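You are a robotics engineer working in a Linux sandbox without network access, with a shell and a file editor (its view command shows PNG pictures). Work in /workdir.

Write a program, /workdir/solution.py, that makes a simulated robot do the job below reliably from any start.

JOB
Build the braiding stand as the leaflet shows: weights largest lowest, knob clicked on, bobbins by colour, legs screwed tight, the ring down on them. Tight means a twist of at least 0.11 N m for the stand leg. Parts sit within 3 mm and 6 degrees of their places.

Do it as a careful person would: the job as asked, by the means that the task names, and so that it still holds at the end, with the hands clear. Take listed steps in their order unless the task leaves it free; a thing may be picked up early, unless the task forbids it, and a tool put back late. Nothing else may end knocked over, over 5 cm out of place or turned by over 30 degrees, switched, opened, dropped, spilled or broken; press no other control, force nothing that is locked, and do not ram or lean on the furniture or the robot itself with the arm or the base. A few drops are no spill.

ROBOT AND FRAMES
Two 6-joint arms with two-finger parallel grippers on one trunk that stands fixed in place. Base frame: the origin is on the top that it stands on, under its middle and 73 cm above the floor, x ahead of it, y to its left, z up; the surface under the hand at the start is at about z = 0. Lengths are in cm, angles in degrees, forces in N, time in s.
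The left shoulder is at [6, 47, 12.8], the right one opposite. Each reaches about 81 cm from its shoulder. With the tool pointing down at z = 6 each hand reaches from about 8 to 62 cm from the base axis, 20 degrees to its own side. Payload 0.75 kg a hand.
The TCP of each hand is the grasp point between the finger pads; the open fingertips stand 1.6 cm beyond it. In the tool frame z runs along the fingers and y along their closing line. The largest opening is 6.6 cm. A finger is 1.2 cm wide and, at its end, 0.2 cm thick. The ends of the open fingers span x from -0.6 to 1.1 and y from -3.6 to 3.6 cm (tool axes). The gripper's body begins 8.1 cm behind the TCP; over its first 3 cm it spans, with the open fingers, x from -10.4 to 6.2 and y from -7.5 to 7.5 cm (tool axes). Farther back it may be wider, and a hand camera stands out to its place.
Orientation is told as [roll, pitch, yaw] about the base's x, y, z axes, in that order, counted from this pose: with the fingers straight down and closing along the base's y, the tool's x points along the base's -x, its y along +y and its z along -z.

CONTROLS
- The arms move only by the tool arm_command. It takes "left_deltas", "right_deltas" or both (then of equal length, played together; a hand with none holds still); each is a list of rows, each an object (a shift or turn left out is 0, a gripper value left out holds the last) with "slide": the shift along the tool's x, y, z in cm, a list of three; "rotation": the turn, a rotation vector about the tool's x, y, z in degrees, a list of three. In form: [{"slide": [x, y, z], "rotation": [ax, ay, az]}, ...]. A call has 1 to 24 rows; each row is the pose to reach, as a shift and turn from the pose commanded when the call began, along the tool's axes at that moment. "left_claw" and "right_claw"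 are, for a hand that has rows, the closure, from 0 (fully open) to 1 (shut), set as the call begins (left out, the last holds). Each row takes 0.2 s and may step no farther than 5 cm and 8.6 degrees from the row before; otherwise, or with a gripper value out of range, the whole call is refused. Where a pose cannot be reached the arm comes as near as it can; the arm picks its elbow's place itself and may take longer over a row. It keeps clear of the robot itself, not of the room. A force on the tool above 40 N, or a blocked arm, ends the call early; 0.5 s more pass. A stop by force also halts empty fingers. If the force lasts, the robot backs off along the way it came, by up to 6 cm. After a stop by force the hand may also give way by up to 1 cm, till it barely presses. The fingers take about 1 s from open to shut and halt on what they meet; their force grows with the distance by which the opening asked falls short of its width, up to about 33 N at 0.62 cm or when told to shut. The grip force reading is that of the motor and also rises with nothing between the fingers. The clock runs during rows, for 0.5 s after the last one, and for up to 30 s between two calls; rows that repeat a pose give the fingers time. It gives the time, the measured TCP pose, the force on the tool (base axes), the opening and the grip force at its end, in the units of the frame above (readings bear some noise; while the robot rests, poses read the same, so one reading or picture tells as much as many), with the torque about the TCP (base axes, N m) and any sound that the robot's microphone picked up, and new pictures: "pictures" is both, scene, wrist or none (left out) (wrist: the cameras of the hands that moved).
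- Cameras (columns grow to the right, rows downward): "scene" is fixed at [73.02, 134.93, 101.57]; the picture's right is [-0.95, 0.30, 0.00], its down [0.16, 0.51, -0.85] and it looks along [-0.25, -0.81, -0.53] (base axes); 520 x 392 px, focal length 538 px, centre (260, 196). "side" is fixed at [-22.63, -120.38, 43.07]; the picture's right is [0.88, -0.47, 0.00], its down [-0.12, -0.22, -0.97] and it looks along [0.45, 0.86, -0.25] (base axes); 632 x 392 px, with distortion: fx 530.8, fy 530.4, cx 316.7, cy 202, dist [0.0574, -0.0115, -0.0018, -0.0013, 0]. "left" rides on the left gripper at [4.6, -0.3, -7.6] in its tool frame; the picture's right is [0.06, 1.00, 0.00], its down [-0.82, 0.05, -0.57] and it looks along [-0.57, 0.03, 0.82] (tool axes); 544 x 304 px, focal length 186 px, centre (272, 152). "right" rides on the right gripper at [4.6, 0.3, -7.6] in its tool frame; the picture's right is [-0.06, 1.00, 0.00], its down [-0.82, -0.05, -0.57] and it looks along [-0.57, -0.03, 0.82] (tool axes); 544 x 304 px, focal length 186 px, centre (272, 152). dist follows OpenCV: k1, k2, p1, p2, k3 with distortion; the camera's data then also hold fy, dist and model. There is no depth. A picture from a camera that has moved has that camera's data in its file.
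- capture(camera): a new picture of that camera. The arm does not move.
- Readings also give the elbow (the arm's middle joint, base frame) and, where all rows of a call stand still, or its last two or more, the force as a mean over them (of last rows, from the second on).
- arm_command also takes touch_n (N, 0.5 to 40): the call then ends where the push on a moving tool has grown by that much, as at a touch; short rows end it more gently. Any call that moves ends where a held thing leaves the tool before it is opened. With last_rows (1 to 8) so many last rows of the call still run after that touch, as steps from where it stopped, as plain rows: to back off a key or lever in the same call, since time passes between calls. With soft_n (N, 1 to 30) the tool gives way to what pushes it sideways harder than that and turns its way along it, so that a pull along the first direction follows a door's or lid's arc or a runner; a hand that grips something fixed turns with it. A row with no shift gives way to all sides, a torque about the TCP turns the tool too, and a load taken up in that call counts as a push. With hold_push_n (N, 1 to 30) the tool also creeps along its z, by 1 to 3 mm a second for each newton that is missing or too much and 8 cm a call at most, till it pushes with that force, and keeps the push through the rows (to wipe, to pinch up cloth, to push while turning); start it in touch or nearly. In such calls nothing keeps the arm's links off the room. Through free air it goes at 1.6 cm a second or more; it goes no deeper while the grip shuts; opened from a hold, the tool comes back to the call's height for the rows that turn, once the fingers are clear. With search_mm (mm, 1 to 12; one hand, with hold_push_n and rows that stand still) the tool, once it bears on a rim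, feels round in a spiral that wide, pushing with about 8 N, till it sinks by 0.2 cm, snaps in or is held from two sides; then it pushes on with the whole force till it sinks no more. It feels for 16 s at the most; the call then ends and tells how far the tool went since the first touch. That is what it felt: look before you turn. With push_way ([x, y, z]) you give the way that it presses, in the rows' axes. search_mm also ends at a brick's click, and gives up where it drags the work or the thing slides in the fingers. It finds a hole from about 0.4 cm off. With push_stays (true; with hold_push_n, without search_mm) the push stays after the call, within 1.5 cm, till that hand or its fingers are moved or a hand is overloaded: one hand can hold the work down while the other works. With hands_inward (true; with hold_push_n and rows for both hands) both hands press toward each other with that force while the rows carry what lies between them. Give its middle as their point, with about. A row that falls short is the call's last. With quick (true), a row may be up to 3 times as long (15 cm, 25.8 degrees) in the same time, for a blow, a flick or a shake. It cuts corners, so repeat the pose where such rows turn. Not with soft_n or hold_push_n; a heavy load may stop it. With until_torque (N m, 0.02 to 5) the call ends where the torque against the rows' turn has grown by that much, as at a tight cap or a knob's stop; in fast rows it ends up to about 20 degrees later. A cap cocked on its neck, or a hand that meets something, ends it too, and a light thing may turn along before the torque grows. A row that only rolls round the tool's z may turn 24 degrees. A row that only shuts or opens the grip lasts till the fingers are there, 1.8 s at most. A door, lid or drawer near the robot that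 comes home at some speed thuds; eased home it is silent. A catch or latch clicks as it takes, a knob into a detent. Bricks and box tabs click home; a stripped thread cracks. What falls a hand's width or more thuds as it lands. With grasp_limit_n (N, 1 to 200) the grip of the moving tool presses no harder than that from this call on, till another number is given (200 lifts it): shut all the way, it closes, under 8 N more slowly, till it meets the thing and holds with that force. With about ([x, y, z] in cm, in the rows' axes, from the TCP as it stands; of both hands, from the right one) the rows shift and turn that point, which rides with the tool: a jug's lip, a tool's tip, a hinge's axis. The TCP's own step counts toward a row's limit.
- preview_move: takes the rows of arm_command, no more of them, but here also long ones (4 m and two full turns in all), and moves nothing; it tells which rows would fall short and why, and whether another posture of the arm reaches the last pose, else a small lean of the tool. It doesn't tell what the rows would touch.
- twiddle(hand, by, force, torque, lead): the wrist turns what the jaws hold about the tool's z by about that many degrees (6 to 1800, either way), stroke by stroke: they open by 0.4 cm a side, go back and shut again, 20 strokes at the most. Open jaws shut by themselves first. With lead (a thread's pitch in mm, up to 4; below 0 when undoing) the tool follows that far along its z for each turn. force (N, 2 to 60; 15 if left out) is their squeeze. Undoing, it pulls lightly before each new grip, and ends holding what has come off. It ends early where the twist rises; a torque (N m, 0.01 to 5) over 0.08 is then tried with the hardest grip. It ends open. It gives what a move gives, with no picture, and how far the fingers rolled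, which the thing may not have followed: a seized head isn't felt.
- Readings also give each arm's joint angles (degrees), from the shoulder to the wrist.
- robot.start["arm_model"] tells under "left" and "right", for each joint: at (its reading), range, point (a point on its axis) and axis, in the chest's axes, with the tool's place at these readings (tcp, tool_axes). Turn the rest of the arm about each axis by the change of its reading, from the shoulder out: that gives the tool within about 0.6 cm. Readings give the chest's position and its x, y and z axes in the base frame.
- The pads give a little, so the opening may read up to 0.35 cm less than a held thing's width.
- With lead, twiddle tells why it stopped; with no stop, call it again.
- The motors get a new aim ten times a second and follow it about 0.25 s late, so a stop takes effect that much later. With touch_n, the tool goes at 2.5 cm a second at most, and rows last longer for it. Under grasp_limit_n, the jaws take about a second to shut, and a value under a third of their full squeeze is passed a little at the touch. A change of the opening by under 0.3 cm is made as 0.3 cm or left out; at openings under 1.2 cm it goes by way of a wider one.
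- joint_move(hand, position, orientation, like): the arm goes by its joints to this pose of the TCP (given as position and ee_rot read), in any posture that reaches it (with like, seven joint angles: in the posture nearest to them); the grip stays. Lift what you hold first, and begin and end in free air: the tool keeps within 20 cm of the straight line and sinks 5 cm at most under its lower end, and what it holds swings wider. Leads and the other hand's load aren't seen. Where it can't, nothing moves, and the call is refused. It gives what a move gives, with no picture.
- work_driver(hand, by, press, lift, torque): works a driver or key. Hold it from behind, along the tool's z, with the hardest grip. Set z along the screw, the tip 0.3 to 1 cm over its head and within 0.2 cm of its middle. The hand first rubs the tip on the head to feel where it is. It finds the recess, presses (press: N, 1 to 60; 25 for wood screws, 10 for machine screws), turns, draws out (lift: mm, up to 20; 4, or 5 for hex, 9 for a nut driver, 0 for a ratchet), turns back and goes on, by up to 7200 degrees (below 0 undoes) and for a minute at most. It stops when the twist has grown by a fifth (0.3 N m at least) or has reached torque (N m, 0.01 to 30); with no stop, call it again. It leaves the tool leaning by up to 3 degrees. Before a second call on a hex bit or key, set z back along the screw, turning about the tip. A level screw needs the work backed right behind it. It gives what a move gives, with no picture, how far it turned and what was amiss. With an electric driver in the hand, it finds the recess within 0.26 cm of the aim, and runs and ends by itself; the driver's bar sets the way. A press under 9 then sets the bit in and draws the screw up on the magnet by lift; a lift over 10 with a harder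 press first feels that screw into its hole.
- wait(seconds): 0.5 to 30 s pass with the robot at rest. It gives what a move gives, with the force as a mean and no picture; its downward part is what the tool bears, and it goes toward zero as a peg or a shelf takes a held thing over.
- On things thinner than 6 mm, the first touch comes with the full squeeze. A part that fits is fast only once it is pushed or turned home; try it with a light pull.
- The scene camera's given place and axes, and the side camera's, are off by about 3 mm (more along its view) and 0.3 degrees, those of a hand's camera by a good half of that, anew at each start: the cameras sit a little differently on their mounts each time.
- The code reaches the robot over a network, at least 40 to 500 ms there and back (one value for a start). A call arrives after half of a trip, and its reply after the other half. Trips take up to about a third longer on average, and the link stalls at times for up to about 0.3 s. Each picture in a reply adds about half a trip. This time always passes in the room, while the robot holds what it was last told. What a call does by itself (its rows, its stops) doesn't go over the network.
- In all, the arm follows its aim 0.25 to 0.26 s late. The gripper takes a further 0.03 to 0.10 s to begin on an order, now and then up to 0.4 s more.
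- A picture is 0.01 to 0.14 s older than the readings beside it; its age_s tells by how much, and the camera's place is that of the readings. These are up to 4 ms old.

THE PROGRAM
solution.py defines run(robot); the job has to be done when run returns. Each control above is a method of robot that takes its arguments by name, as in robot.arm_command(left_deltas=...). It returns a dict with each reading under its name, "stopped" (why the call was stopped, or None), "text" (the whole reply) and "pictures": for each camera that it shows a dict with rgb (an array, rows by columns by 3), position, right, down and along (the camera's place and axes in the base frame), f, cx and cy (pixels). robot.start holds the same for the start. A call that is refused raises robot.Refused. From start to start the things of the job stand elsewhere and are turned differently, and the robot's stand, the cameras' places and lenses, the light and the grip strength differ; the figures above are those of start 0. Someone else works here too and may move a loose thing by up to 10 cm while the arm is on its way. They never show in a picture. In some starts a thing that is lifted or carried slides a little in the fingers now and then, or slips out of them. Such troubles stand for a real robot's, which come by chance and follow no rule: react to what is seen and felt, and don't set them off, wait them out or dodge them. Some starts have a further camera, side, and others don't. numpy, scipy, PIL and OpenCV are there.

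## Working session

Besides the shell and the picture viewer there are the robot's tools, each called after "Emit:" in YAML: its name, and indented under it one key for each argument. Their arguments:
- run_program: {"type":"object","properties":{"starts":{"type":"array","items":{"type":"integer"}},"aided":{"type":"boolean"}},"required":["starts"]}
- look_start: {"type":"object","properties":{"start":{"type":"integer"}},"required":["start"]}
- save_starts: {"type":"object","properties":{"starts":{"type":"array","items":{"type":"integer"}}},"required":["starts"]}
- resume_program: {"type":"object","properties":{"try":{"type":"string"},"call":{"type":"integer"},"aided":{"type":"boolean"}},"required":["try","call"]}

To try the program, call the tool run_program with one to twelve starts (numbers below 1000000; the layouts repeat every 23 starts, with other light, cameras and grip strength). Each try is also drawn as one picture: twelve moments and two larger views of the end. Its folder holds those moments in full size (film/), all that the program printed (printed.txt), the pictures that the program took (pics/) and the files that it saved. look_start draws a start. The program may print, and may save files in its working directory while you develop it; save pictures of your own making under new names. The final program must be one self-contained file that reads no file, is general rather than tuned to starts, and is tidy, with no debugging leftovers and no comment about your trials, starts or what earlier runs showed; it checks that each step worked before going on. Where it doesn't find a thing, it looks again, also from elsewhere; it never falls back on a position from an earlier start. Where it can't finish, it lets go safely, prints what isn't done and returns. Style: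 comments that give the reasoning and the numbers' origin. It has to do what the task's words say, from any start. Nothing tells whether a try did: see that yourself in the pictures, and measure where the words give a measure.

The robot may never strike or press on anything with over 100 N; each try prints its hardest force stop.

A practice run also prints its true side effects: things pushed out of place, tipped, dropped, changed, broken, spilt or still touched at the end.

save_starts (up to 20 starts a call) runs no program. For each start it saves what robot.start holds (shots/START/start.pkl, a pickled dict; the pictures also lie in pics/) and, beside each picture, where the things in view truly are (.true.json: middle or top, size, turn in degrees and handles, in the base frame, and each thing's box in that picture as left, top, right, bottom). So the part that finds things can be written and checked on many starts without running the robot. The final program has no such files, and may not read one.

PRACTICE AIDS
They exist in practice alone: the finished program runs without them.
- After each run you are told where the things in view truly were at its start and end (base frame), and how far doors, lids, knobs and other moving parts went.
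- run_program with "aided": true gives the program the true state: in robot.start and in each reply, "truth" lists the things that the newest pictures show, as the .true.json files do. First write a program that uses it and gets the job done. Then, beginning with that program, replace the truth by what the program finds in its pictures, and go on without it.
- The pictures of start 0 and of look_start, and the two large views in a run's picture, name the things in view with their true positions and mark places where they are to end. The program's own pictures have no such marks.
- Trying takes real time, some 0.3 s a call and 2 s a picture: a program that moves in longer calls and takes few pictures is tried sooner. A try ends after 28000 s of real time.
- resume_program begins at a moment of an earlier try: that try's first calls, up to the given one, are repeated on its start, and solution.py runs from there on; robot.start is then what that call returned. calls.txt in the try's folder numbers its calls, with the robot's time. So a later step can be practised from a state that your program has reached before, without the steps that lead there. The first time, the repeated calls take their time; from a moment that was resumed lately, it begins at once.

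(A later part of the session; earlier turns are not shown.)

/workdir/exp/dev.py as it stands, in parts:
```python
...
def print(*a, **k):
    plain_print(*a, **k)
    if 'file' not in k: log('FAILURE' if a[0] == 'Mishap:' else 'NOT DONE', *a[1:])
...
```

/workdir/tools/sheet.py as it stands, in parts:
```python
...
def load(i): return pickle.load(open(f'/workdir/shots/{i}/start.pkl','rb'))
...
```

```bash
cd /workdir && sed -n '390,921p' solution.py
```

```text
# ---------------------------------------------------------------- seeing

OPEN = 6.6      # the fingers' largest opening
TIP = 1.6       # the fingertips beyond the TCP
GAMMA = 2.2     # of the pictures' encoding

# Directions in log colour. Ratios of channels hardly change with shade or exposure.
BRIGHT = np.ones(3) / 3
REDDER = np.array([1., -1., 0.])    # legs and red marks against wood
WARMER = np.array([1., 0., -1.])    # brass against wood, wood against steel
WOODEN = (REDDER + WARMER) / 2      # wood against the green table, also where the sun bleaches it
GREYER = np.array([.5, -1., .5])    # paper and dark plastic against the green table
ANY = np.zeros(3)                   # any change, where the background is not known


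def camera_pose(picture):
    axes = np.c_[picture['right'], picture['down'], picture['along']]
    return pose(picture['position'], Rotation.from_matrix(axes).as_matrix())


def grid(height, xs=(-4, 74), ys=(-70, 56), step=.5):
    """A level grid of places; by default all of the table that the arms can reach."""
    x, y = np.meshgrid(np.arange(*xs, step), np.arange(*ys, step), indexing='ij')
    return np.dstack([x, y, np.full(x.shape, height)])


def finger_solids(width):
    """Blade and knuckle of both fingers in the tool's frame, traced in the hand's own pictures."""
    blade = np.vstack([box((-.65, .65), (0, .25), (TIP + .1,)), box((-1.75, 1.75), (2.3,), (-3.5,)),
                       box((-2.2, 2.8), (.25,), (-5,)), box((-2,), (.3, 2.6), (-7,))])
    knuckle = box((1, 2.9), (.25, 2.7), (-5.05, -7))
    return [(solid + [0, width / 2, 0]) * [1, sign, 1] for solid in (blade, knuckle) for sign in (-1, 1)]


def in_front(frame, corners):
    """The corners of what is left of a convex solid when it is cut off 1.5 cm before the camera."""
    depth = carry(frame, corners)[:, 2] - 1.5
    front = depth > 0
    share = (depth[front, None] / (depth[front, None] - depth[~front]))[..., None]
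    cuts = corners[front, None] + share * (corners[~front] - corners[front, None])
    return np.vstack([corners[front], cuts.reshape(-1, 3)])


class Piece:
    """A convex solid, or a flat mark on one, whose outline a picture should show.

    `colour` is the direction in log colour that is higher inside than outside, by `least` or more;
    without it the piece only hides others. `trust` weighs its edge points.
    """

    def __init__(self, corners, colour=None, least=.08, trust=1., layer=0, fine=False, facing=0):
        self.corners, self.colour, self.least, self.trust = corners, colour, least, trust
        self.layer = layer      # -1: lies under all else, 0: ordered by distance, 1: a mark on top
        self.fine = fine        # too close to another edge to be told from it at a distance
        self.facing = facing    # a mark shows only from above (1) or from below (-1)
        self.middle = corners.mean(0)


class View:
    """A hand camera's picture, with the arm's readings at that moment."""

    def __init__(self, picture, arm):
        self.arm, self.q, self.width = arm, arm.q.copy(), arm.width
        self.rgb, self.focal = picture['rgb'], picture['f']
        self.centre = np.array([picture['cx'], picture['cy']]) - .5
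        self.log = np.log(self.rgb.astype(np.float32) + 10)     # the offset tames noise in the dark
        self.hidden = np.zeros(self.rgb.shape[:2], np.uint8)
        for solid in finger_solids(arm.width):
            self.paint(self.hidden, carry(inverse(arm.lens()), solid), 4)
        self.fingers = self.hidden.copy()
        if arm.load:
            self.hide(arm.load, arm.tool() @ arm.held, 7)

    @property
    def camera(self):
        return self.arm.tool(self.q) @ self.arm.lens()

    def pixels(self, points):
        """Pixel places of points in the camera's frame."""
        return points[..., :2] / np.maximum(points[..., 2:], .3) * self.focal + self.centre

    def span(self, length, place):
        """A length at a place in the room, in pixels; at least 2."""
        return max(2, length * self.focal / norm(place - self.camera[:3, 3]))

    def has_in_sight(self, place, radius):
        """Whether a level circle lies in the picture, clear of the fingers and near enough to be told."""
        return self.colours(lathe([(radius, 0)], place, 8)[None])[1].all() and norm(self.camera[:3, 3] - place) < 45

    def paint(self, mask, corners, margin):
        """Marks a convex solid, given in the camera's frame, in a mask."""
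        corners = in_front(np.eye(4), corners)
        if len(corners) > 2:
            hull = cv2.convexHull(self.pixels(corners).clip(-5e3, 5e3).round().astype(np.int32))
            cv2.fillConvexPoly(mask, hull, 1)
            cv2.polylines(mask, [hull], True, 1, 2 * margin)

    def shows(self, pixels, hidden=None):
        """Which of these pixels lie in the picture and clear of the fingers."""
        hidden = self.hidden if hidden is None else hidden
        at = pixels.round().astype(int)
        inside = ((at > 1) & (at < np.array(hidden.shape[::-1]) - 2)).all(-1)
        inside[inside] = hidden[at[inside][:, 1], at[inside][:, 0]] == 0
        return inside

    def sample(self, pixels):
        """Log colours at a two-dimensional array of pixel places."""
        return cv2.remap(self.log, pixels.astype(np.float32), None, cv2.INTER_LINEAR,
                         borderMode=cv2.BORDER_REPLICATE)

    def colours(self, points):
        """Log colours at a two-dimensional array of places in the room, and which are in sight."""
        seen = carry(inverse(self.camera), points)
        pixels = self.pixels(seen).clip(-9, 9999)
        return self.sample(pixels), self.shows(pixels) & (seen[..., 2] > .5)

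    @cached_property
    def table(self):
        """The table's log colour: that of the greener half of the ground in sight."""
        ground, seen = self.colours(grid(0, (5, 55), (-55, 45), 1.))
        ground = ground[seen] if seen.any() else np.zeros((1, 3))
        return np.median(ground[ground @ REDDER <= np.median(ground @ REDDER)], axis=0)

    def tints(self, points):
        """Like `colours`, but counted from the table's colour."""
        colours, seen = self.colours(points)
        return colours - self.table, seen

    @cached_property
    def bare(self):
        """A mask of the pixels that show bare table."""
        tints = cv2.GaussianBlur(self.log, (0, 0), 1) - self.table
        return (tints @ GREYER < .06) & (abs(tints @ WARMER) < .13)

    def is_bare(self, place):
        """Whether bare table shows all around a place that is in sight."""
        column, row = self.pixels(carry(inverse(self.camera), place)).round().astype(int)
        return self.bare[row - 2:row + 3, column - 2:column + 3].all()

    def outline(self, frame, corners, gap):
        """Points `gap` pixels apart on a convex solid's outline, and the outward normals there."""
        corners = in_front(frame, corners)
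        seen = carry(frame, corners)
        if len(corners) < 3:
            return np.zeros((0, 3)), np.zeros((0, 2))
        pixels = self.pixels(seen)
        a = cv2.convexHull(pixels.astype(np.float32), returnPoints=False)[:, 0]
        b = np.roll(a, -1)
        sides = pixels[b] - pixels[a]
        lengths = norm(sides, axis=1) + 1e-9
        ends = np.r_[0, np.cumsum(lengths)]
        along = np.arange(gap / 2, ends[-1], gap)
        k = np.searchsorted(ends, along) - 1
        t = (along - ends[k]) / lengths[k]
        t = t * seen[a[k], 2] / (t * seen[a[k], 2] + (1 - t) * seen[b[k], 2])   # undo perspective
        points = corners[a[k]] + (corners[b[k]] - corners[a[k]]) * t[:, None]
        return points, np.c_[sides[k, 1], -sides[k, 0]] / lengths[k, None]

    def edges(self, pixels, normals, colours, reach):
        """Offset along each normal of the best colour step within reach, and that step's size."""
        offsets = np.arange(-reach - 3, reach + 3.01, .5)
        line = pixels[:, None] + normals[:, None] * offsets[None, :, None]
        aside = .8 * np.c_[-normals[:, 1], normals[:, 0]][:, None]
        # A lens blurs light, not its logarithm: only in linear light does an edge stay in its place.
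        light = np.exp(GAMMA * (self.sample(line + aside) + self.sample(line - aside)) / 2)
        profile = light / light.mean(1, keepdims=True) / GAMMA
        taps = np.arange(-6, 7) * .5
        kernel = -taps * np.exp(-(taps / .9) ** 2 / 2)
        step = cv2.filter2D(profile, -1, kernel[None] / kernel[kernel > 0].sum())[:, 5:-5]
        step = np.where(colours.any(1)[:, None], (step * colours[:, None]).sum(2), norm(step, axis=2))
        offsets = offsets[6:-6]
        left, mid, right = step[:, :-2], step[:, 1:-1], step[:, 2:]
        score = np.where((mid > left) & (mid >= right), mid * np.exp(-.7 * (offsets / reach) ** 2), 0)
        best = np.arange(len(pixels)), score.argmax(1)
        a, b, c = left[best], mid[best], right[best]
        peak = offsets[best[1]] + (.25 * (a - c) / np.minimum(a - 2 * b + c, -1e-6)).clip(-.5, .5)
        return peak, np.where(score[best] > 0, b, 0)

    def visible(self, frame, pieces, hidden):
        """The pieces' outline points that are in sight, their normals, and the piece of each."""
        hidden, found = hidden.copy(), []
        for k in sorted(range(len(pieces)), key=lambda k: (-pieces[k].layer, norm(carry(frame, pieces[k].middle)))):
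            piece, ray = pieces[k], carry(frame, pieces[k].middle)
            turned_away = piece.facing and piece.facing * frame[:3, 2] @ ray > -.25 * norm(ray)
            if piece.colour is not None and not turned_away:
                points, normals = self.outline(frame, piece.corners, 2.)
                keep = self.shows(self.pixels(carry(frame, points)), hidden)
                found.append((points[keep], normals[keep], np.full(keep.sum(), k)))
            if piece.layer == 0:
                self.paint(hidden, carry(frame, piece.corners), 2)
        return (np.concatenate(column) for column in zip(*found))

    @cached_property
    def creases(self):
        """For each of eight directions, from 0 to 1, how plainly an edge crosses it at each pixel."""
        right, down = (cv2.Sobel(self.log, -1, *order) / 8 for order in ((1, 0), (0, 1)))
        slopes = np.array([norm(right * x + down * y, axis=2) for x, y, _ in map(heading, np.arange(8) * 22.5)])
        return ramp(slopes - np.roll(slopes, 4, axis=0), 0, .15) * (self.hidden == 0)

    def sweep(self, frame, pieces, reach):
        """Slides a model from a frame in the room across the picture by up to `reach` cm.

        Gives the best score, and the frame that has it.
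        """
        frame = inverse(self.camera) @ frame
        points, normals, _ = self.visible(frame, pieces, self.hidden)
        scale = self.focal / max(frame[2, 3], 5)
        steps = np.arange(-int(reach * scale), reach * scale, dtype=int)
        shifts = np.stack(np.meshgrid(steps, steps), -1).reshape(-1, 1, 2)
        at = self.pixels(carry(frame, points)).round().astype(int) + shifts
        at = at.clip(0, np.array(self.hidden.shape[::-1]) - 1)
        ways = np.round(bearing(normals.T) / 22.5).astype(int) % 8
        scores = (self.creases[ways, at[..., 1], at[..., 0]] - .3).sum(1)
        return scores.max(), self.camera @ pose((*shifts[scores.argmax(), 0] / scale, 0)) @ frame

    def match(self, frame, pieces, reach, hidden):
        """Pairs the pieces' visible outline points with edges of the picture."""
        points, normals, which = self.visible(frame, pieces, hidden)
        pixels = self.pixels(carry(frame, points))
        if not len(points):
            return points, normals, pixels, which, np.zeros(0)
        colours = np.array([np.zeros(3) if p.colour is None else p.colour for p in pieces])
        offsets, steps = self.edges(pixels, normals, colours[which], reach)
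        trust = np.array([p.trust for p in pieces])[which]
        trust[steps < np.array([p.least for p in pieces])[which]] = 0
        return points, normals, pixels + normals * offsets[:, None], which, trust

    def fit(self, pieces, guess, spread, reaches, hidden=None, start=None):
        """Moves a model, from a guess in the camera's frame, till its outlines lie on edges.

        `spread` is the guess's covariance; `reaches` are the search distances in pixels, round by
        round. Neighbouring edge points share their errors, so each counts as good to only 0.8 px.
        """
        hidden = self.hidden if hidden is None else hidden
        prior, frame = np.linalg.inv(spread), guess if start is None else start
        for reach in reaches:
            points, normals, targets, which, trust = self.match(frame, pieces, reach, hidden)
            scale = max(.8, reach * .3)
            for _ in range(3):
                seen = carry(frame, points)
                miss = ((targets - self.pixels(seen)) * normals).sum(1)
                depth = seen[:, 2:]
                slope = self.focal / depth * np.c_[normals, -(normals * seen[:, :2]).sum(1) / depth[:, 0]]
                rows = np.c_[slope, np.radians(np.cross(seen - frame[:3, 3], slope))]
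                weight = trust / (1 + (miss / scale) ** 2) ** 2 / scale ** 2
                information = rows.T @ (rows * weight[:, None]) + prior
                pull = rows.T @ (miss * weight) - prior @ difference(frame, guess)
                frame = displaced(frame, np.linalg.solve(information, pull))
        return Fit(frame, np.linalg.inv(information), which, (trust > 0) & (abs(miss) < 1.2))

    def fit_placed(self, pieces, guess, spread, reaches, aside=(0, 0, 0)):
        """Like `fit`, but all in the room's frame; the search starts `aside` of the guess."""
        camera = self.camera
        back, axes = inverse(camera), np.kron(np.eye(2), camera[:3, :3])
        fit = self.fit(pieces, back @ guess, axes.T @ spread @ axes, reaches, start=back @ pose(aside) @ guess)
        return Fit(camera @ fit.frame, axes @ fit.spread @ axes.T, fit.which, fit.good)

    def hide(self, kind, frame, margin):
        """Leaves a part's pixels out of all later fits."""
        self.paint(self.hidden, carry(inverse(self.camera) @ frame, kind.points), margin)


class Fit:
    """A model's pose, that pose's covariance, and how well the picture bears it out."""

    def __init__(self, frame, spread, which, good):
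        self.frame, self.spread, self.which, self.good = frame, spread, which, good
        self.count = int(good.sum())

    def share(self, pieces=None):
        """The part of the (chosen) pieces' visible outline that lies on an edge."""
        good = self.good if pieces is None else self.good[np.isin(self.which, pieces)]
        return good.sum() / (len(good) + 4)

    def merit(self):
        """Ranks unlike models: a plain one that fits a part of a thing explains fewer of its edges."""
        return self.count * self.share() ** 2


def spread_of(shift, tilt, axes=np.eye(3)):
    """Covariance of a pose whose errors along and about the given axes have these sizes."""
    root = np.zeros((6, 6))
    root[:3, :3], root[3:, 3:] = axes * shift, axes * tilt
    return root @ root.T


# ---------------------------------------------------------------- the base as a calibration target

# Sizes of the kit, measured in the hand cameras' pictures. The base's frame has its origin on the
# table under the rod, and the red triangle on its -y side.
BOARD, BOARD_TOP = 11.5, 2.2
ROD_TOP, PIN_TOP, STUD_TOP = 8.2, 4.4, 3.6
STUDS = np.array([[4, -4], [4, 4], [-4, 4], [-4, -4]], float)
PINS = np.array([rot_z(90 * k)[:2, :2] @ at for k in range(4) for at in ([3.1, -9.21], [9.21, -3.1])])
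PIN_COLOURS = ['yellow', 'blue', 'green', 'red'] * 2    # the leaflet, anticlockwise from the triangle


def peg(radius, top, at, bottom=BOARD_TOP):
    return lathe([(radius, bottom), (radius, top - .1), (radius - .1, top)], (*at, 0), 16)


def base_pieces(seated=()):
    """The base's outlines; the parts that are seated on it, as (kind, place), hide some of them."""
    def covered(at):
        return max([place[2] + kind.height for kind, place in seated
                    if norm(place[:2] - at) < 1 and kind is not RING], default=BOARD_TOP)

    board = np.vstack([box((-r, r), (-r, r), zs)
                       for r, zs in ((BOARD - .2, (0, BOARD_TOP)), (BOARD, (.2, BOARD_TOP - .2)))])
    pegs = ([(.39, ROD_TOP, (0, 0), -.5 * WARMER - .6 * BRIGHT)]
            + [(.25, PIN_TOP, at, .6 * WARMER - .5 * BRIGHT) for at in PINS]
            + [(.37, STUD_TOP, at, -WARMER) for at in STUDS])
    return ([Piece(board, WOODEN, .06, trust=.5, layer=-1)]
            + [Piece(lathe([(kind.radius + .1, 0), (kind.radius + .1, kind.height)], place))
               for kind, place in seated]
            + [Piece(peg(radius, top, at, covered(at)), colour)
               for radius, top, at, colour in pegs if covered(at) < top - .5])


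class Calibration:
    """A Kalman filter for both arms' reading errors and the base's place, fed by views of the base.

    The state holds the 15 errors of each arm (6 joint offsets, 3 sags, 6 for the camera's mount),
    then x, y and yaw of the base.
    """

    ARM_DOUBT = np.r_[[2.5] * 6, [.7] * 3, [.2] * 3, [.2] * 3]      # as the robot's data sheet has it
    ARM_DRIFT = np.r_[[.01] * 6, np.zeros(9)]
    VIEW_NOISE = np.diag(np.r_[[.03] * 3, [.08] * 3] ** 2)          # what the error model leaves over

    def __init__(self, arms):
        self.slots = {arm: slice(15 * k, 15 * k + 15) for k, arm in enumerate(arms)}
        self.state = np.zeros(33)
        self.spread = np.diag(np.r_[self.ARM_DOUBT, self.ARM_DOUBT, 1, 1, 1] ** 2)
        for arm, slot in self.slots.items():
            arm.errors = self.state[slot]       # a view into the state, so the arms stay up to date

    @property
    def base(self):
        return self.base_pose(self.state)

    @staticmethod
    def base_pose(state):
        return pose((state[30], state[31], 0), rot_z(state[32]))

    def set_base(self, place, doubt):
        """Starts afresh from a rough (x, y, yaw) that is good to about `doubt` cm."""
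        self.state[30:] = place
        self.spread[30:], self.spread[:, 30:] = 0, 0
        self.spread[30:, 30:] = np.diag([doubt, doubt, 3 * doubt]) ** 2

    def loosen(self, doubt):
        """The base stands loose: a touch may have shifted it by about this much."""
        self.spread[30:, 30:] += np.diag([doubt, doubt, 4 * doubt]) ** 2

    def seen_from(self, view, state):
        errors = state[self.slots[view.arm]]
        return inverse(view.arm.tool(view.q, errors) @ view.arm.lens(errors)) @ self.base_pose(state)

    def slopes(self, function):
        """A pose that depends on the state, and its derivative by the state."""
        now = function(self.state)
        return now, np.array([difference(function(self.state + step), now) / .01
                              for step in .01 * np.eye(33)]).T

    def observe(self, view, pieces, hidden=None, start=None):
        """Fits the base in a view and learns from it; tells whether the picture agrees."""
        guess, slopes = self.slopes(lambda state: self.seen_from(view, state))
        expected = slopes @ self.spread @ slopes.T + self.VIEW_NOISE
        # Search as far as the base's corners can be off. Thin pegs only help once the board is near.
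        doubt = np.sqrt(np.trace(expected[:3, :3])) + .2 * np.sqrt(np.trace(expected[3:, 3:]))
        reach = 2 * doubt * view.focal / norm(guess[:3, 3])
        rough = [r for r in (20, 14, 10) if r < 1.5 * reach]
        if rough:
            board = pieces[:1] + [piece for piece in pieces if piece.colour is None]
            start = view.fit(board, guess, expected, rough, hidden, start).frame
        fit = view.fit(pieces, guess, expected, (6, 4, 3, 2, 2), hidden, start)
        if fit.count < 60 or fit.share() < .55:
            # Too little to learn from, as from right above, where the board's rim blurs into its shadow.
            # What there is of the rim, or else the pegs, can still vouch for the base's place.
            agreeing = max(fit.share(), fit.share(range(1, len(pieces))))
            return agreeing > .5 and norm(difference(fit.frame, guess)[:3]) < .3
        gain = self.spread @ slopes.T @ np.linalg.inv(expected)
        change = gain @ difference(fit.frame, guess)
        self.state += change
        self.spread += gain @ (fit.spread - expected) @ gain.T
        # Linearising over a large correction is off by some 5 % of it; that much is left open.
        drift = np.r_[self.ARM_DRIFT, self.ARM_DRIFT, .005, .005, .01]
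        self.spread = (self.spread + self.spread.T) / 2 + np.diag((.05 * change) ** 2 + drift ** 2)
        return True


# ---------------------------------------------------------------- the loose parts

class Kind:
    """A sort of part: its looks and the ways to hold it. Its origin is the middle of its underside."""

    def __init__(self, name, radius, height, pieces, grasps, width=None, in_hand=None):
        self.name, self.radius, self.height, self.pieces = name, radius, height, pieces
        self.in_hand = in_hand or pieces        # its looks between the fingers, over the board
        self.plain = [piece for piece in pieces if not piece.fine]      # what shows from afar
        self.grasps = grasps                    # poses of the tool in the part's frame
        self.width = width or 2 * radius        # between the fingers
        self.opening = min(OPEN, self.width + 1.6)
        levels = np.linspace(0, height, 2 + int(height / 3))
        self.points = lathe([(radius, z) for z in levels], sides=8 + int(3 * radius))

    def middle(self, frame):
        return carry(frame, self.height / 2 * UP)

    def agreement(self, fit):
        """How well a picture bears a fit out. The ring's holes count extra: in full sun its rim burns out."""
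        return .7 * fit.share() + .3 * fit.share(RING_HOLES) if self is RING else fit.share()

    def resting(self, place, axes):
        """The frame with these axes in which the part rests on a level top, its middle over a place."""
        rise = self.height / 2 * abs(axes[2, 2]) + self.radius * norm(axes[:2, 2])
        return pose(place + rise * UP - self.height / 2 * axes[:, 2], axes)

    def settled(self, frame):
        """A fitted frame with its y axis made level, and upright or on its side if it nearly is."""
        tilt = tilt_of(frame)
        if self is RING and tilt > 2:       # its holes leave no choice of axes
            return frame
        if abs(wrap(tilt, 90)) < 7:
            tilt = 90 * round(tilt / 90)
        axes = rot_z(bearing(frame[:, 2 if tilt % 180 else 0])) @ rot_y(tilt)
        return pose(self.middle(frame) - self.height / 2 * axes[:, 2], axes)

    def ends(self, frame):
        """The frames that tell this pose: a lying weight or bobbin may be stood on either end."""
        if self in (KNOB, LEG) or tilt_of(frame) < 70:
            return [frame]
        return [frame, frame @ pose(self.height * UP, rot_y(180) @ rot_z(180))]

    def alike(self, frame, other):
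        """Of all frames that tell this pose, the nearest to another."""
        frame = max(self.ends(frame), key=lambda end: end[:, 2] @ other[:, 2])
        twist = bearing(frame[:3, :3].T @ other[:3, 0])
        return frame @ pose(axes=rot_z(twist - wrap(twist, 90) if self is RING else twist))

    def side_grasps(self, tilt):
        """Grasps for a part that has toppled; the tips pass its axis, but stay 0.35 cm above the table.

        The hand leans so as to turn it up as far as it can. Where there is no room for that, a grasp
        by a short part's ends or square across a leg at least serves to lay it somewhere else.
        """
        depth, middle = max(0, TIP + .35 - self.radius), pose(self.height / 2 * UP)
        grasps = [grasp(tilt - lean, .55 * self.height, depth)
                  for lean in ((38,) if self is LEG else (13, 20, 28)) if tilt - lean > STEEP]
        if abs(tilt - 90) < 15 and abs(self.height - self.width) < .3:
            grasps.append(middle @ pose(axes=turn((90, 0, 0))) @ grasp(0, 0, depth))
        if abs(tilt - 90) < 25 and self is LEG:
            grasps += [middle @ grasp(lean, 0, depth) for lean in (90, -90)]
        return grasps

    def stays_lying(self, hold):
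        """Whether a part that is held so can only be laid down again."""
        return abs(hold[2, 1]) > .7 or self is LEG and abs(hold[2, 2]) < .3


def grasp(lean, height, depth, aside=0.):
    """The tool's pose that pinches a part at this height, `depth` beyond the TCP."""
    axes = tool_axes(0, lean)
    return pose((0, aside, height) - depth * axes[:, 2], axes)


# Leaning the hand, with the part upright, adds up to 9 cm of reach; leaning it back clears the arm's own foot.
# Beyond STEEP the camera no longer sees a peg under the part, but the hand can fetch it out of a corner.
LEANS, STEEP = (0, 8, 15, 22, 28, -20, 36, 44), 30


def low_grasps(height, depth, aside=0., leans=LEANS):
    """Grasps near the table; they rise with the lean so that the tips' corners stay 0.25 cm up."""
    return [grasp(lean, height + .006 * abs(lean), depth, aside) for lean in leans]


def disc(radius, bottom, top, bevel=.06, sides=40):
    return lathe([(radius - bevel, bottom), (radius, bottom + bevel), (radius, top - bevel),
                  (radius - bevel, top)], sides=sides)


def mark(radius, height, colour, least, at=(0, 0), trust=1., fine=False):
    return Piece(lathe([(radius, height)], (*at, 0)), colour, least, trust, 1, fine, 1 if height else -1)


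def weight(name, diameter):
    pieces = [Piece(disc(diameter / 2, 0, 1.2), ANY, .1), mark(diameter / 2 - .04, 1.2, ANY, .1, trust=.3),
              mark(.475, 1.2, -BRIGHT, .1)]
    return Kind(name + ' weight', diameter / 2, 1.2, pieces, low_grasps(.8, 1.1))


def bobbin(name, label):
    """Two wooden flanges with thread between them, and a round label of the thread's colour on top."""
    pieces = [Piece(disc(1.7, 2.8, 3.6), ANY, .1),
              Piece(disc(1.56, .9, 2.8, .01), label - .5 * BRIGHT, .1, fine=True),
              Piece(disc(1.7, 0, .7), WOODEN, .05, trust=.3), mark(1.66, 3.6, ANY, .1, trust=.3),
              mark(1.467, 3.6, label, .1, fine=True), mark(.635, 3.6, -label, .1, fine=True),
              mark(.37, 3.6, -BRIGHT, .15)]
    in_hand = pieces[:2] + [Piece(pieces[2].corners, ANY)] + pieces[3:]     # there wood lies before wood
    return Kind(name + ' bobbin', 1.7, 3.6, pieces, [grasp(lean, 3., 0) for lean in LEANS], in_hand=in_hand)


WEIGHTS = [weight('largest', 4.8), weight('large', 4.1), weight('small', 3.4), weight('smallest', 2.7)]
KNOB_LOOKS = [Piece(lathe([(1.1, 0), (1.1, 1.6), (.92, 2.05), (.55, 2.2)]), 2 * GREYER - BRIGHT),
              mark(.42, 0, -BRIGHT, .1)]
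# The dark fingers hide the dark knob's sides; then only the edge of its dome tells a swing from a slide.
KNOB = Kind('knob', 1.1, 2.2, KNOB_LOOKS, low_grasps(1.1, .9), in_hand=KNOB_LOOKS + [mark(.92, 2.05, ANY, .08)])
BOBBINS = {colour: bobbin(colour, label) for colour, label in
           dict(yellow=WARMER, red=REDDER, green=-REDDER, blue=-WARMER).items()}

RACK_TOP, LEG_SHOULDER = 1.4, 13.
LEG_BODY = disc(1.1, 0, LEG_SHOULDER, .03)
LEG_HEAD = [Piece(lathe([(.58, LEG_SHOULDER), (.58, 14.2), (.4, 14.5)]), ANY),
            Piece(lathe([(1.08, LEG_SHOULDER)]), ANY, trust=.3), mark(.4, 14.5, ANY, .08)]
# The more the hand leans the lower it holds a leg, or else the foot would leave the picture.
# Shade helps to tell a leg from the rack and its neighbours; over the board its own shadow would mislead.
LEG = Kind('leg', 1.1, 14.5, [Piece(LEG_BODY, REDDER - .3 * BRIGHT)] + LEG_HEAD,
           [grasp(lean, 11 - lean / 16, 0) for lean in (0, 8, 15, 20, 24)],
           in_hand=[Piece(LEG_BODY, REDDER)] + LEG_HEAD)

# The ring is too wide for the fingers: they take it by its wall, one of them in the bore.
RING_RIM, RING_BORE = 8.05, 2.5
RING_HOLES = [2, 3, 4, 5]       # among its pieces
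RING = Kind('ring', RING_RIM, 1.6,
            [Piece(disc(RING_RIM, 0, 1.6, sides=96), WOODEN, .04, layer=-1), mark(RING_BORE, 1.6, ANY, .06)]
            + [mark(.65, 1.6, -BRIGHT, .1, at, 2.) for at in STUDS],
            [tool for side in (-1, 1) for tool in low_grasps(.9, 1., side * (RING_RIM + RING_BORE) / 2, LEANS[:4])],
            RING_RIM - RING_BORE)

KIT = WEIGHTS + [KNOB] + [kind for kind in BOBBINS.values() for _ in range(2)] + [LEG] * 4 + [RING]     # in order
```

```bash
cd /workdir && sed -n '922,1227p' solution.py
```

```text
# ---------------------------------------------------------------- finding things from afar

LABEL = lathe([(1.05, 0)], sides=16)     # around a part's hole; there lie both label and brass


def ramp(values, low, high):
    return np.clip((values - low) / (high - low), 0, 1)


def blurred(values, sigma):
    return cv2.GaussianBlur(values.astype(np.float32), (0, 0), sigma)


def clearance(places, cylinders):
    """The distance from each place to the nearest of the cylinders (x, y, radius, ...)."""
    return (cdist(places[:, :2], cylinders[:, :2]) - cylinders[:, 2]).min(1, initial=np.inf)


def peaks(score, least, apart):
    """Indices of the local maxima above a bound, the highest first."""
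    top = cv2.dilate(score.astype(np.float32), np.ones((2 * apart + 1,) * 2, np.uint8))
    found = np.argwhere((score.astype(np.float32) >= top) & (score > least))
    return sorted(map(tuple, found), key=lambda at: -score[at])


def match_wood(views, height, shape, yaws, avoid=None):
    """Each (x, y, yaw) at which a flat wooden shape may lie, with the share that it explains; best first.

    shape(x, y) is 1 on the wood and negative where bare table has to show around it. Warm sunlight
    makes the table itself look half wooden, so several bounds between the two are tried.
    """
    places, patch, scores = grid(height), grid(0, (-20, 20.1), (-20, 20.1)), []
    sights = [view.tints(places) for view in views]
    count = np.maximum(sum(seen for _, seen in sights), np.ones(places.shape[:2]))
    for bound in (.08, .12, .16):
        wood = sum(seen * ((tints @ WOODEN - bound) / .05).clip(-1, 1) for tints, seen in sights) / count
        if avoid is not None:
            wood[norm(places[..., :2] - avoid[:2], axis=2) < BOARD] = 0
        for yaw in yaws:
            x, y, _ = np.moveaxis(patch @ rot_z(yaw), 2, 0)
            scores.append(cv2.filter2D(wood, -1, shape(x, y) / abs(shape(x, y)).sum(), borderType=cv2.BORDER_CONSTANT))
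    best, which = np.max(scores, axis=0), np.argmax(scores, axis=0) % len(yaws)
    return [(np.r_[places[at][:2], yaws[which[at]]], best[at]) for at in peaks(best, .25, 8)]


def board_shape(x, y):
    out = np.maximum(abs(x), abs(y)) - BOARD
    return (out < 0) - 1. * ((out > 0) & (out < 2.5))


def ring_shape(x, y):
    r = np.hypot(x, y)
    return ((r > RING_BORE) & (r < RING.radius)) - 2. * (r < RING_BORE) - 1. * ((r > RING.radius) & (r < 10))


def match_holes(views, avoid):
    """Places around which four dark spots lie like the ring's holes, best first; these stay crisp in any light."""
    step = .25
    places = grid(RING.height, step=step)
    votes = count = np.zeros(places.shape[:2])
    for view in views:
        tints, seen = view.tints(places)
        seen = (blurred(seen, 1 / step) > .97) & (norm(places - view.camera[:3, 3], axis=2) < 60)
        dark = blurred(tints @ BRIGHT, 1 / step) - blurred(tints @ BRIGHT, .35 / step)
        votes, count = votes + seen * ramp(dark, 0, .2), count + seen
    dark = blurred(votes / np.maximum(count, 1) * (norm(places[..., :2] - avoid[:2], axis=2) > BOARD), 1)
    squares = [np.round(STUDS @ rot_z(yaw)[:2, :2] / step).astype(int) for yaw in range(0, 90, 4)]
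    score = np.max([np.min([np.roll(dark, at, (0, 1)) for at in square], axis=0) for square in squares], axis=0)
    return [places[at] * [1, 1, 0] for at in peaks(score, .3, 16)]


def find_ring(views, base):
    """The ring's pose, or None. It lies flat unless it fits clearly better aslant, as after a fall."""
    def attempt(view, place, tilt, yaw):
        hinge = np.cross(UP, heading(bearing(place - base[:3, 3])))     # for leaning on the board
        spread = spread_of((.7, .7, 1), (6, 6, 8)) if tilt else spread_of((.7, .7, .2), (.2, .2, 8))
        fit = view.fit_placed(RING.pieces, RING.resting(place, turn(tilt * hinge) @ rot_z(yaw)), spread, (7, 5, 3, 2))
        credit = .8 * (tilt_of(fit.frame) > 4) if tilt else 1
        return credit * fit.count * fit.share(RING_HOLES), fit.frame

    places = [place for place, _ in match_wood(views, RING.height, ring_shape, [0], base[:3, 3])[:2]]
    places += match_holes(views, base[:3, 3])[:2]
    found = [attempt(*start) for start in product(views, places, (0, 8, 20), range(0, 90, 15))]
    worth, frame = max(found, key=lambda item: item[0], default=(0, None))
    return RING.settled(frame) if worth > 20 else None


def find_legs(views):
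    """Places of upright legs: columns that look red-brown from foot to top in every near view."""
    votes = count = np.zeros(grid(0).shape[:2])
    for view in views:
        for height in (4, 7, 10, 13):
            tints, seen = view.tints(grid(height))
            seen &= norm(grid(0) - view.camera[:3, 3], axis=2) < 65
            votes, count = votes + seen * ramp(tints @ REDDER, .25, .35), count + seen
    score = blurred(votes / (count + .5), 1.2)
    return [(grid(0)[at], score[at]) for at in peaks(score, .6, 6)]


def stands_free(view, kind, place):
    """The share of bare table on a line 0.6 cm outside the part's outline."""
    back = inverse(view.camera) @ pose(place)
    points, _ = view.outline(back, lathe([(kind.radius + .6, 0), (kind.radius + .6, kind.height)]), 2)
    pixels = view.pixels(carry(back, points))
    columns, rows = pixels[view.shows(pixels)].round().astype(int).T
    return view.bare[rows, columns].sum() / (len(rows) + 1)


def kinds_by_colour(view, points):
    """The kinds of weight or bobbin that the colour at these points allows."""
    tints = view.tints(points[None])[0][0]
    red, warm = tints @ REDDER, tints @ WARMER
    reddish = red > np.maximum(.3, .65 * warm)
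    glare = (tints @ BRIGHT > .15) | (tints[:, 0] + view.table[0] > np.log(235))
    brassy = (warm > .25) | glare & (red > .02)
    for kinds, agree in (([BOBBINS['blue']], warm < -.15), ([BOBBINS['green']], (red < -.04) & (warm > -.05)),
                         ([BOBBINS['red']], reddish), (WEIGHTS + [BOBBINS['yellow']], brassy)):
        if agree.mean() > .8:
            return kinds
    return []


def suspects(view):
    """(kind, place) pairs worth a fit: a small part has a hole in a coloured ring, or is dark."""
    step, level = .2, 2.4
    eye = view.camera[:3, 3]
    places = grid(level, step=step)
    tints, seen = view.tints(places)
    seen = (blurred(seen, .5 / step) > .97) & (norm(places - eye, axis=2) < 52)
    radius = norm(grid(0, (-1.4, 1.5), (-1.4, 1.5), step), axis=2)
    ring, core = (radius > .8) & (radius < 1.3), radius < .45
    contrast = cv2.filter2D(tints, -1, ring / ring.sum() - core / core.sum())
    holes = (peaks(np.hypot(contrast @ REDDER, contrast @ WARMER) * seen, .06, 2)
             + peaks(contrast @ BRIGHT * seen, .12, 2))
    plastic = tints @ KNOB.pieces[0].colour
    blobs = blurred(plastic, .8 / step) - blurred(plastic, 2 / step)
    found = [(at, kind, kind.height) for at in set(holes) for kind in kinds_by_colour(view, LABEL + places[at])]
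    found += [(at, KNOB, KNOB.height / 2) for at in peaks(blobs * seen, .08, 6) if abs(tints[at] @ WARMER) < .2]
    for at, kind, height in found:
        place = (eye + (places[at] - eye) * (height - eye[2]) / (level - eye[2])) * [1, 1, 0]
        if stands_free(view, kind, place) > .5:
            yield kind, place


def fit_standing(view, kind, place, step):
    """The best of nine fits of an upright part that start `step` apart around a place."""
    spread = spread_of((.7, .7, .15), (.2, .2, .01))
    reaches = [*np.arange(view.span(step, place + kind.height * UP), 1.9, -2.5), 2, 2]
    return max((view.fit_placed(kind.pieces, pose(place), spread, reaches, aside)
                for aside in box((0, -step, step), (0, -step, step), (0,))), key=Fit.share)


def worth_of(kind, fit):
    """From afar a bobbin's rings blur into each other, and even a true one shares only 0.7."""
    return min(.9, fit.share() + .2) if kind in BOBBINS.values() else fit.share()


def sightings(view):
    """(worth, kind, place) of what may be small parts in a view from afar; they may overlap."""
    for kind, place in suspects(view):
        fit = (fit_standing(view, kind, place, .4) if kind is KNOB
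               else view.fit_placed(kind.plain, pose(place), spread_of((.3, .3, .15), (.2, .2, .01)), (2, 2)))
        if worth_of(kind, fit) > .55:
            yield worth_of(kind, fit) * stands_free(view, kind, place), kind, fit.frame[:3, 3]


def find_parts(views):
    """Merges the views' sightings; a part is the surer the more of the views in reach show it."""
    groups = []
    for worth, kind, place in sorted((s for view in views for s in sightings(view)), key=lambda s: -s[0]):
        group = next((g for g in groups if g[0] is kind and norm((g[1] - place)[:2]) < .8), None)
        if group:
            group[2].append(worth)
        else:
            groups.append((kind, place, [worth]))
    found = []
    for kind, place, worths in groups:
        chances = sum(view.has_in_sight(place + kind.height * UP, kind.radius + .3) for view in views)
        found.append((np.mean(worths[:2]) * min(1, len(worths) / (chances + .5)) ** .25, kind, place))
    return sorted(found, key=lambda item: -item[0])


def find_room(places, green, seen):
    """Upright cylinders (x, y, radius, top) for the wall and the leaflet, from a map of the green table.

    Sunlit table is as pale as paper, so the leaflet is told by its shape: it is 40 cm wide and
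    stands near the table's far end.
    """
    x, y = places[..., 0], places[..., 1]
    end = np.percentile(x[green], 99.9)
    template = -np.ones((9, 47), np.float32)        # its front edge in the middle, with table around it
    template[4:, 3:-3] = 1
    score = cv2.filter2D(np.float32(seen - 2. * green), -1, template, borderType=cv2.BORDER_CONSTANT)
    front, middle = places.reshape(-1, 2)[np.where(abs(end - 20 - x) < 12, score, -np.inf).argmax()]
    # The leaflet leans back and rises by less than 1.6 cm for each cm.
    behind = (x - front + 1) * (abs(y - middle) < 22) * ((x + y) % 2 == 0)
    leaflet = np.dstack([places, np.ones(x.shape), np.minimum(1.6 * behind, 30)])[behind > 0]
    # The wall rises where the table ends, and its sill stands out by 5 cm.
    return np.vstack([leaflet, [(end + 4.5, along, 10, 60) for along in range(-70, 60, 4)]])


def find_clutter(views, known):
    """Cylinders for the room, and for all small strangers outside the known cylinders.

    A spot is free where a third of the near views see bare table on it.
    """
    places, seen, green, bare = grid(0, step=1.), 0, 0, 0
    for view in views:
        tints, in_view = view.tints(places)
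        in_view &= norm(places - view.camera[:3, 3], axis=2) < 52
        plain, greenish = abs(tints @ WARMER) < .15, blurred(tints @ GREYER, .6) < .03
        sunlit = plain & (tints @ BRIGHT > .05) | ((tints + view.table).max(2) > np.log(240))
        seen, green = seen + in_view, green + (in_view & plain & greenish)
        bare += in_view & (plain & greenish | sunlit)
    places = places[..., :2]
    room = find_room(places, green > seen / 3, seen > 0)
    solid = (seen > 0) & (bare <= seen / 3)
    solid[solid] = clearance(places[solid], np.vstack([known, room])) > 2
    solid = cv2.morphologyEx(np.uint8(solid), cv2.MORPH_OPEN, np.ones((2, 2), np.uint8)) > 0
    return room, np.reshape([(*at, 1, 11) for at in places[solid] if at.sum() % 2 == 0], (-1, 4))


# ---------------------------------------------------------------- finding what has fallen

def support(base, places):
    """The height of the table or the board under these places."""
    return BOARD_TOP * (abs(carry(inverse(base), places))[..., :2].max(-1) < BOARD)


def strays(views, base, known):
    """Places, clear of the known cylinders, where something small looks like neither table nor board."""
    places = grid(1.4, step=.3)
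    votes = count = np.zeros(places.shape[:2])
    places[..., 2] += support(base, places)
    scales = np.c_[REDDER / .15, WARMER / .25, BRIGHT / .6]     # how much shade and grain change each
    for view in views:
        tints, seen = view.tints(places)
        seen &= norm(places - view.camera[:3, 3], axis=2) < 45
        board = tints[seen & (places[..., 2] > BOARD_TOP)]
        odd = norm(tints @ scales, axis=2)
        if len(board) > 200:
            odd = np.minimum(odd, norm((tints - np.median(board, axis=0)) @ scales, axis=2))
        votes, count = votes + seen * ramp(odd, .6, 1.2), count + seen
    odd, found = votes / (count + .3), []
    odd[odd > 0] *= clearance(places[odd > 0], known) > .4
    for at in peaks(blurred(odd, 1.7) - blurred(odd, 12), .27, 3):
        if all(norm(places[at] - place) > 1.2 for place in found):
            found.append(places[at])
    return found


def fit_through(views, pieces, frame, spread):
    """Fits a model in one view after the other, each going on from what the earlier ones showed."""
    fits = []
    for view in views:
        fits.append(view.fit_placed(pieces, frame, spread, (view.span(.45, frame[:3, 3]), 3, 2, 2)))
        # Even when calibrated, two views disagree by about 0.15 cm.
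        frame, spread = fits[-1].frame, fits[-1].spread + spread_of((.15, .15, .03), .1)
    return Fit(frame, spread, np.concatenate([fit.which for fit in fits]), np.concatenate([fit.good for fit in fits]))


def has_its_colour(view, kind, frame):
    """Whether the end or the side that faces the camera has this kind's colour."""
    if kind is LEG and tilt_of(frame) > 20:
        tints, seen = view.tints(carry(frame, np.outer(np.arange(1, LEG_SHOULDER, .5), UP))[None])
        return (tints[seen] @ REDDER > .25).sum() > .75 * seen.sum()
    if kind in (KNOB, LEG, RING):
        return True
    eye = carry(inverse(frame), view.camera[:3, 3])
    side = lathe([(kind.radius - .1, kind.height * level) for level in (.4, .5, .6)])
    side = side[side[:, :2] @ eye[:2] > .7 * kind.radius * norm(eye[:2])]
    return kind in kinds_by_colour(view, carry(frame, LABEL + kind.height * UP if eye[2] > .6 * norm(eye) else side))


def fit_fallen(views, kind, place, base, propped, hints=()):
    """The best fit of a part that lies in any way on the table or the board at a place, or None.

    It rests on an end or on its side, unless something is near on which it may be `propped`.
    """
    place = np.r_[place[:2], support(base, place)]
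    views = sorted((view for view in views if view.has_in_sight(place + UP, .5)),
                   key=lambda view: norm(view.camera[:3, 3] - place))[:3]
    if not views:
        return None
    frames, starts = list(hints), []
    for tilt in np.arange(0, 181 if kind is KNOB else 91, 22.5 if propped else 90):
        count = 1 + int(max(17, 5 * kind.height) * heading(tilt)[1])    # so that its ends step by 0.6 cm
        frames += [kind.resting(place, rot_z(360 * k / count) @ rot_y(tilt)) for k in range(count)]
    for frame in frames:
        score, frame = views[0].sweep(frame, kind.pieces, max(1.8, .4 * kind.height))
        if has_its_colour(views[0], kind, frame):
            starts.append((score, frame))
    starts = [frame for _, frame in sorted(starts, key=lambda start: -start[0])]
    resting = [kind.resting((*kind.middle(frame)[:2], place[2]), frame[:3, :3])
               for frame in starts if abs(wrap(tilt_of(frame), 90)) < 1]
    views = views[:1] + views[::-1]
    fits = [(1, fit_through(views, kind.pieces, frame, spread_of((.5, .5, .12), (1.5, 1.5, 10))))
            for frame in resting[:7]]
    for frame in starts[:7] if propped else []:
        fit = fit_through(views, kind.pieces, frame, spread_of((.5, .5, 1), 12))
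        points = carry(fit.frame, kind.points)
        if np.percentile(points[:, 2] - support(base, points), 8) > -.3:
            fits.append((.92, fit))     # with more freedom it has to fit better
    return max(fits, key=lambda item: item[0] * item[1].merit())[1] if fits else None
```

```bash
cd /workdir && ls runs/054_start234/pics | head -5; python3 - <<'E'
import glob,json,numpy as np
fs=sorted(glob.glob('/workdir/runs/054_start234/pics/*.png'),key=lambda p:int(p.split('/')[-1].split('_')[0]))
for f in fs:
    try: j=json.load(open(f[:-4]+'.json'))
    except Exception as e: print(f,e); continue
    n=int(f.split('/')[-1].split('_')[0])
    if n>70 and j['position'][2]>33: print(f.split('/')[-1], np.round(j['position'],1))
E
```

```text
000_left.json
000_left.png
000_right.json
000_right.png
000_scene.json
072_right.png [ 32.4 -25.1  34.3]
075_right.png [ 22.4 -25.4  34.2]
077_right.png [ 12.4 -25.4  34.2]
079_right.png [  2.3 -25.3  34.1]
488_left.png [24.4 17.7 42.1]
```

```bash
cd /workdir && python3 - <<'E'
import glob,cv2,numpy as np
fs=sorted(glob.glob('/workdir/runs/054_start234/pics/*.png'),key=lambda p:int(p.split('/')[-1].split('_')[0]))
i=[k for k,f in enumerate(fs) if f.endswith('488_left.png')][0]
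ims=[]
for f in fs[i-4:i+5]:
    im=cv2.resize(cv2.imread(f),(544,304)); cv2.putText(im,f.split('/')[-1],(4,296),0,.5,(0,255,255),1); ims.append(im)
cv2.imwrite('/workdir/view/a.png',np.vstack([np.hstack(ims[i:i+3]) for i in range(0,len(ims),3)]))
E
```

```text
(no output)
```

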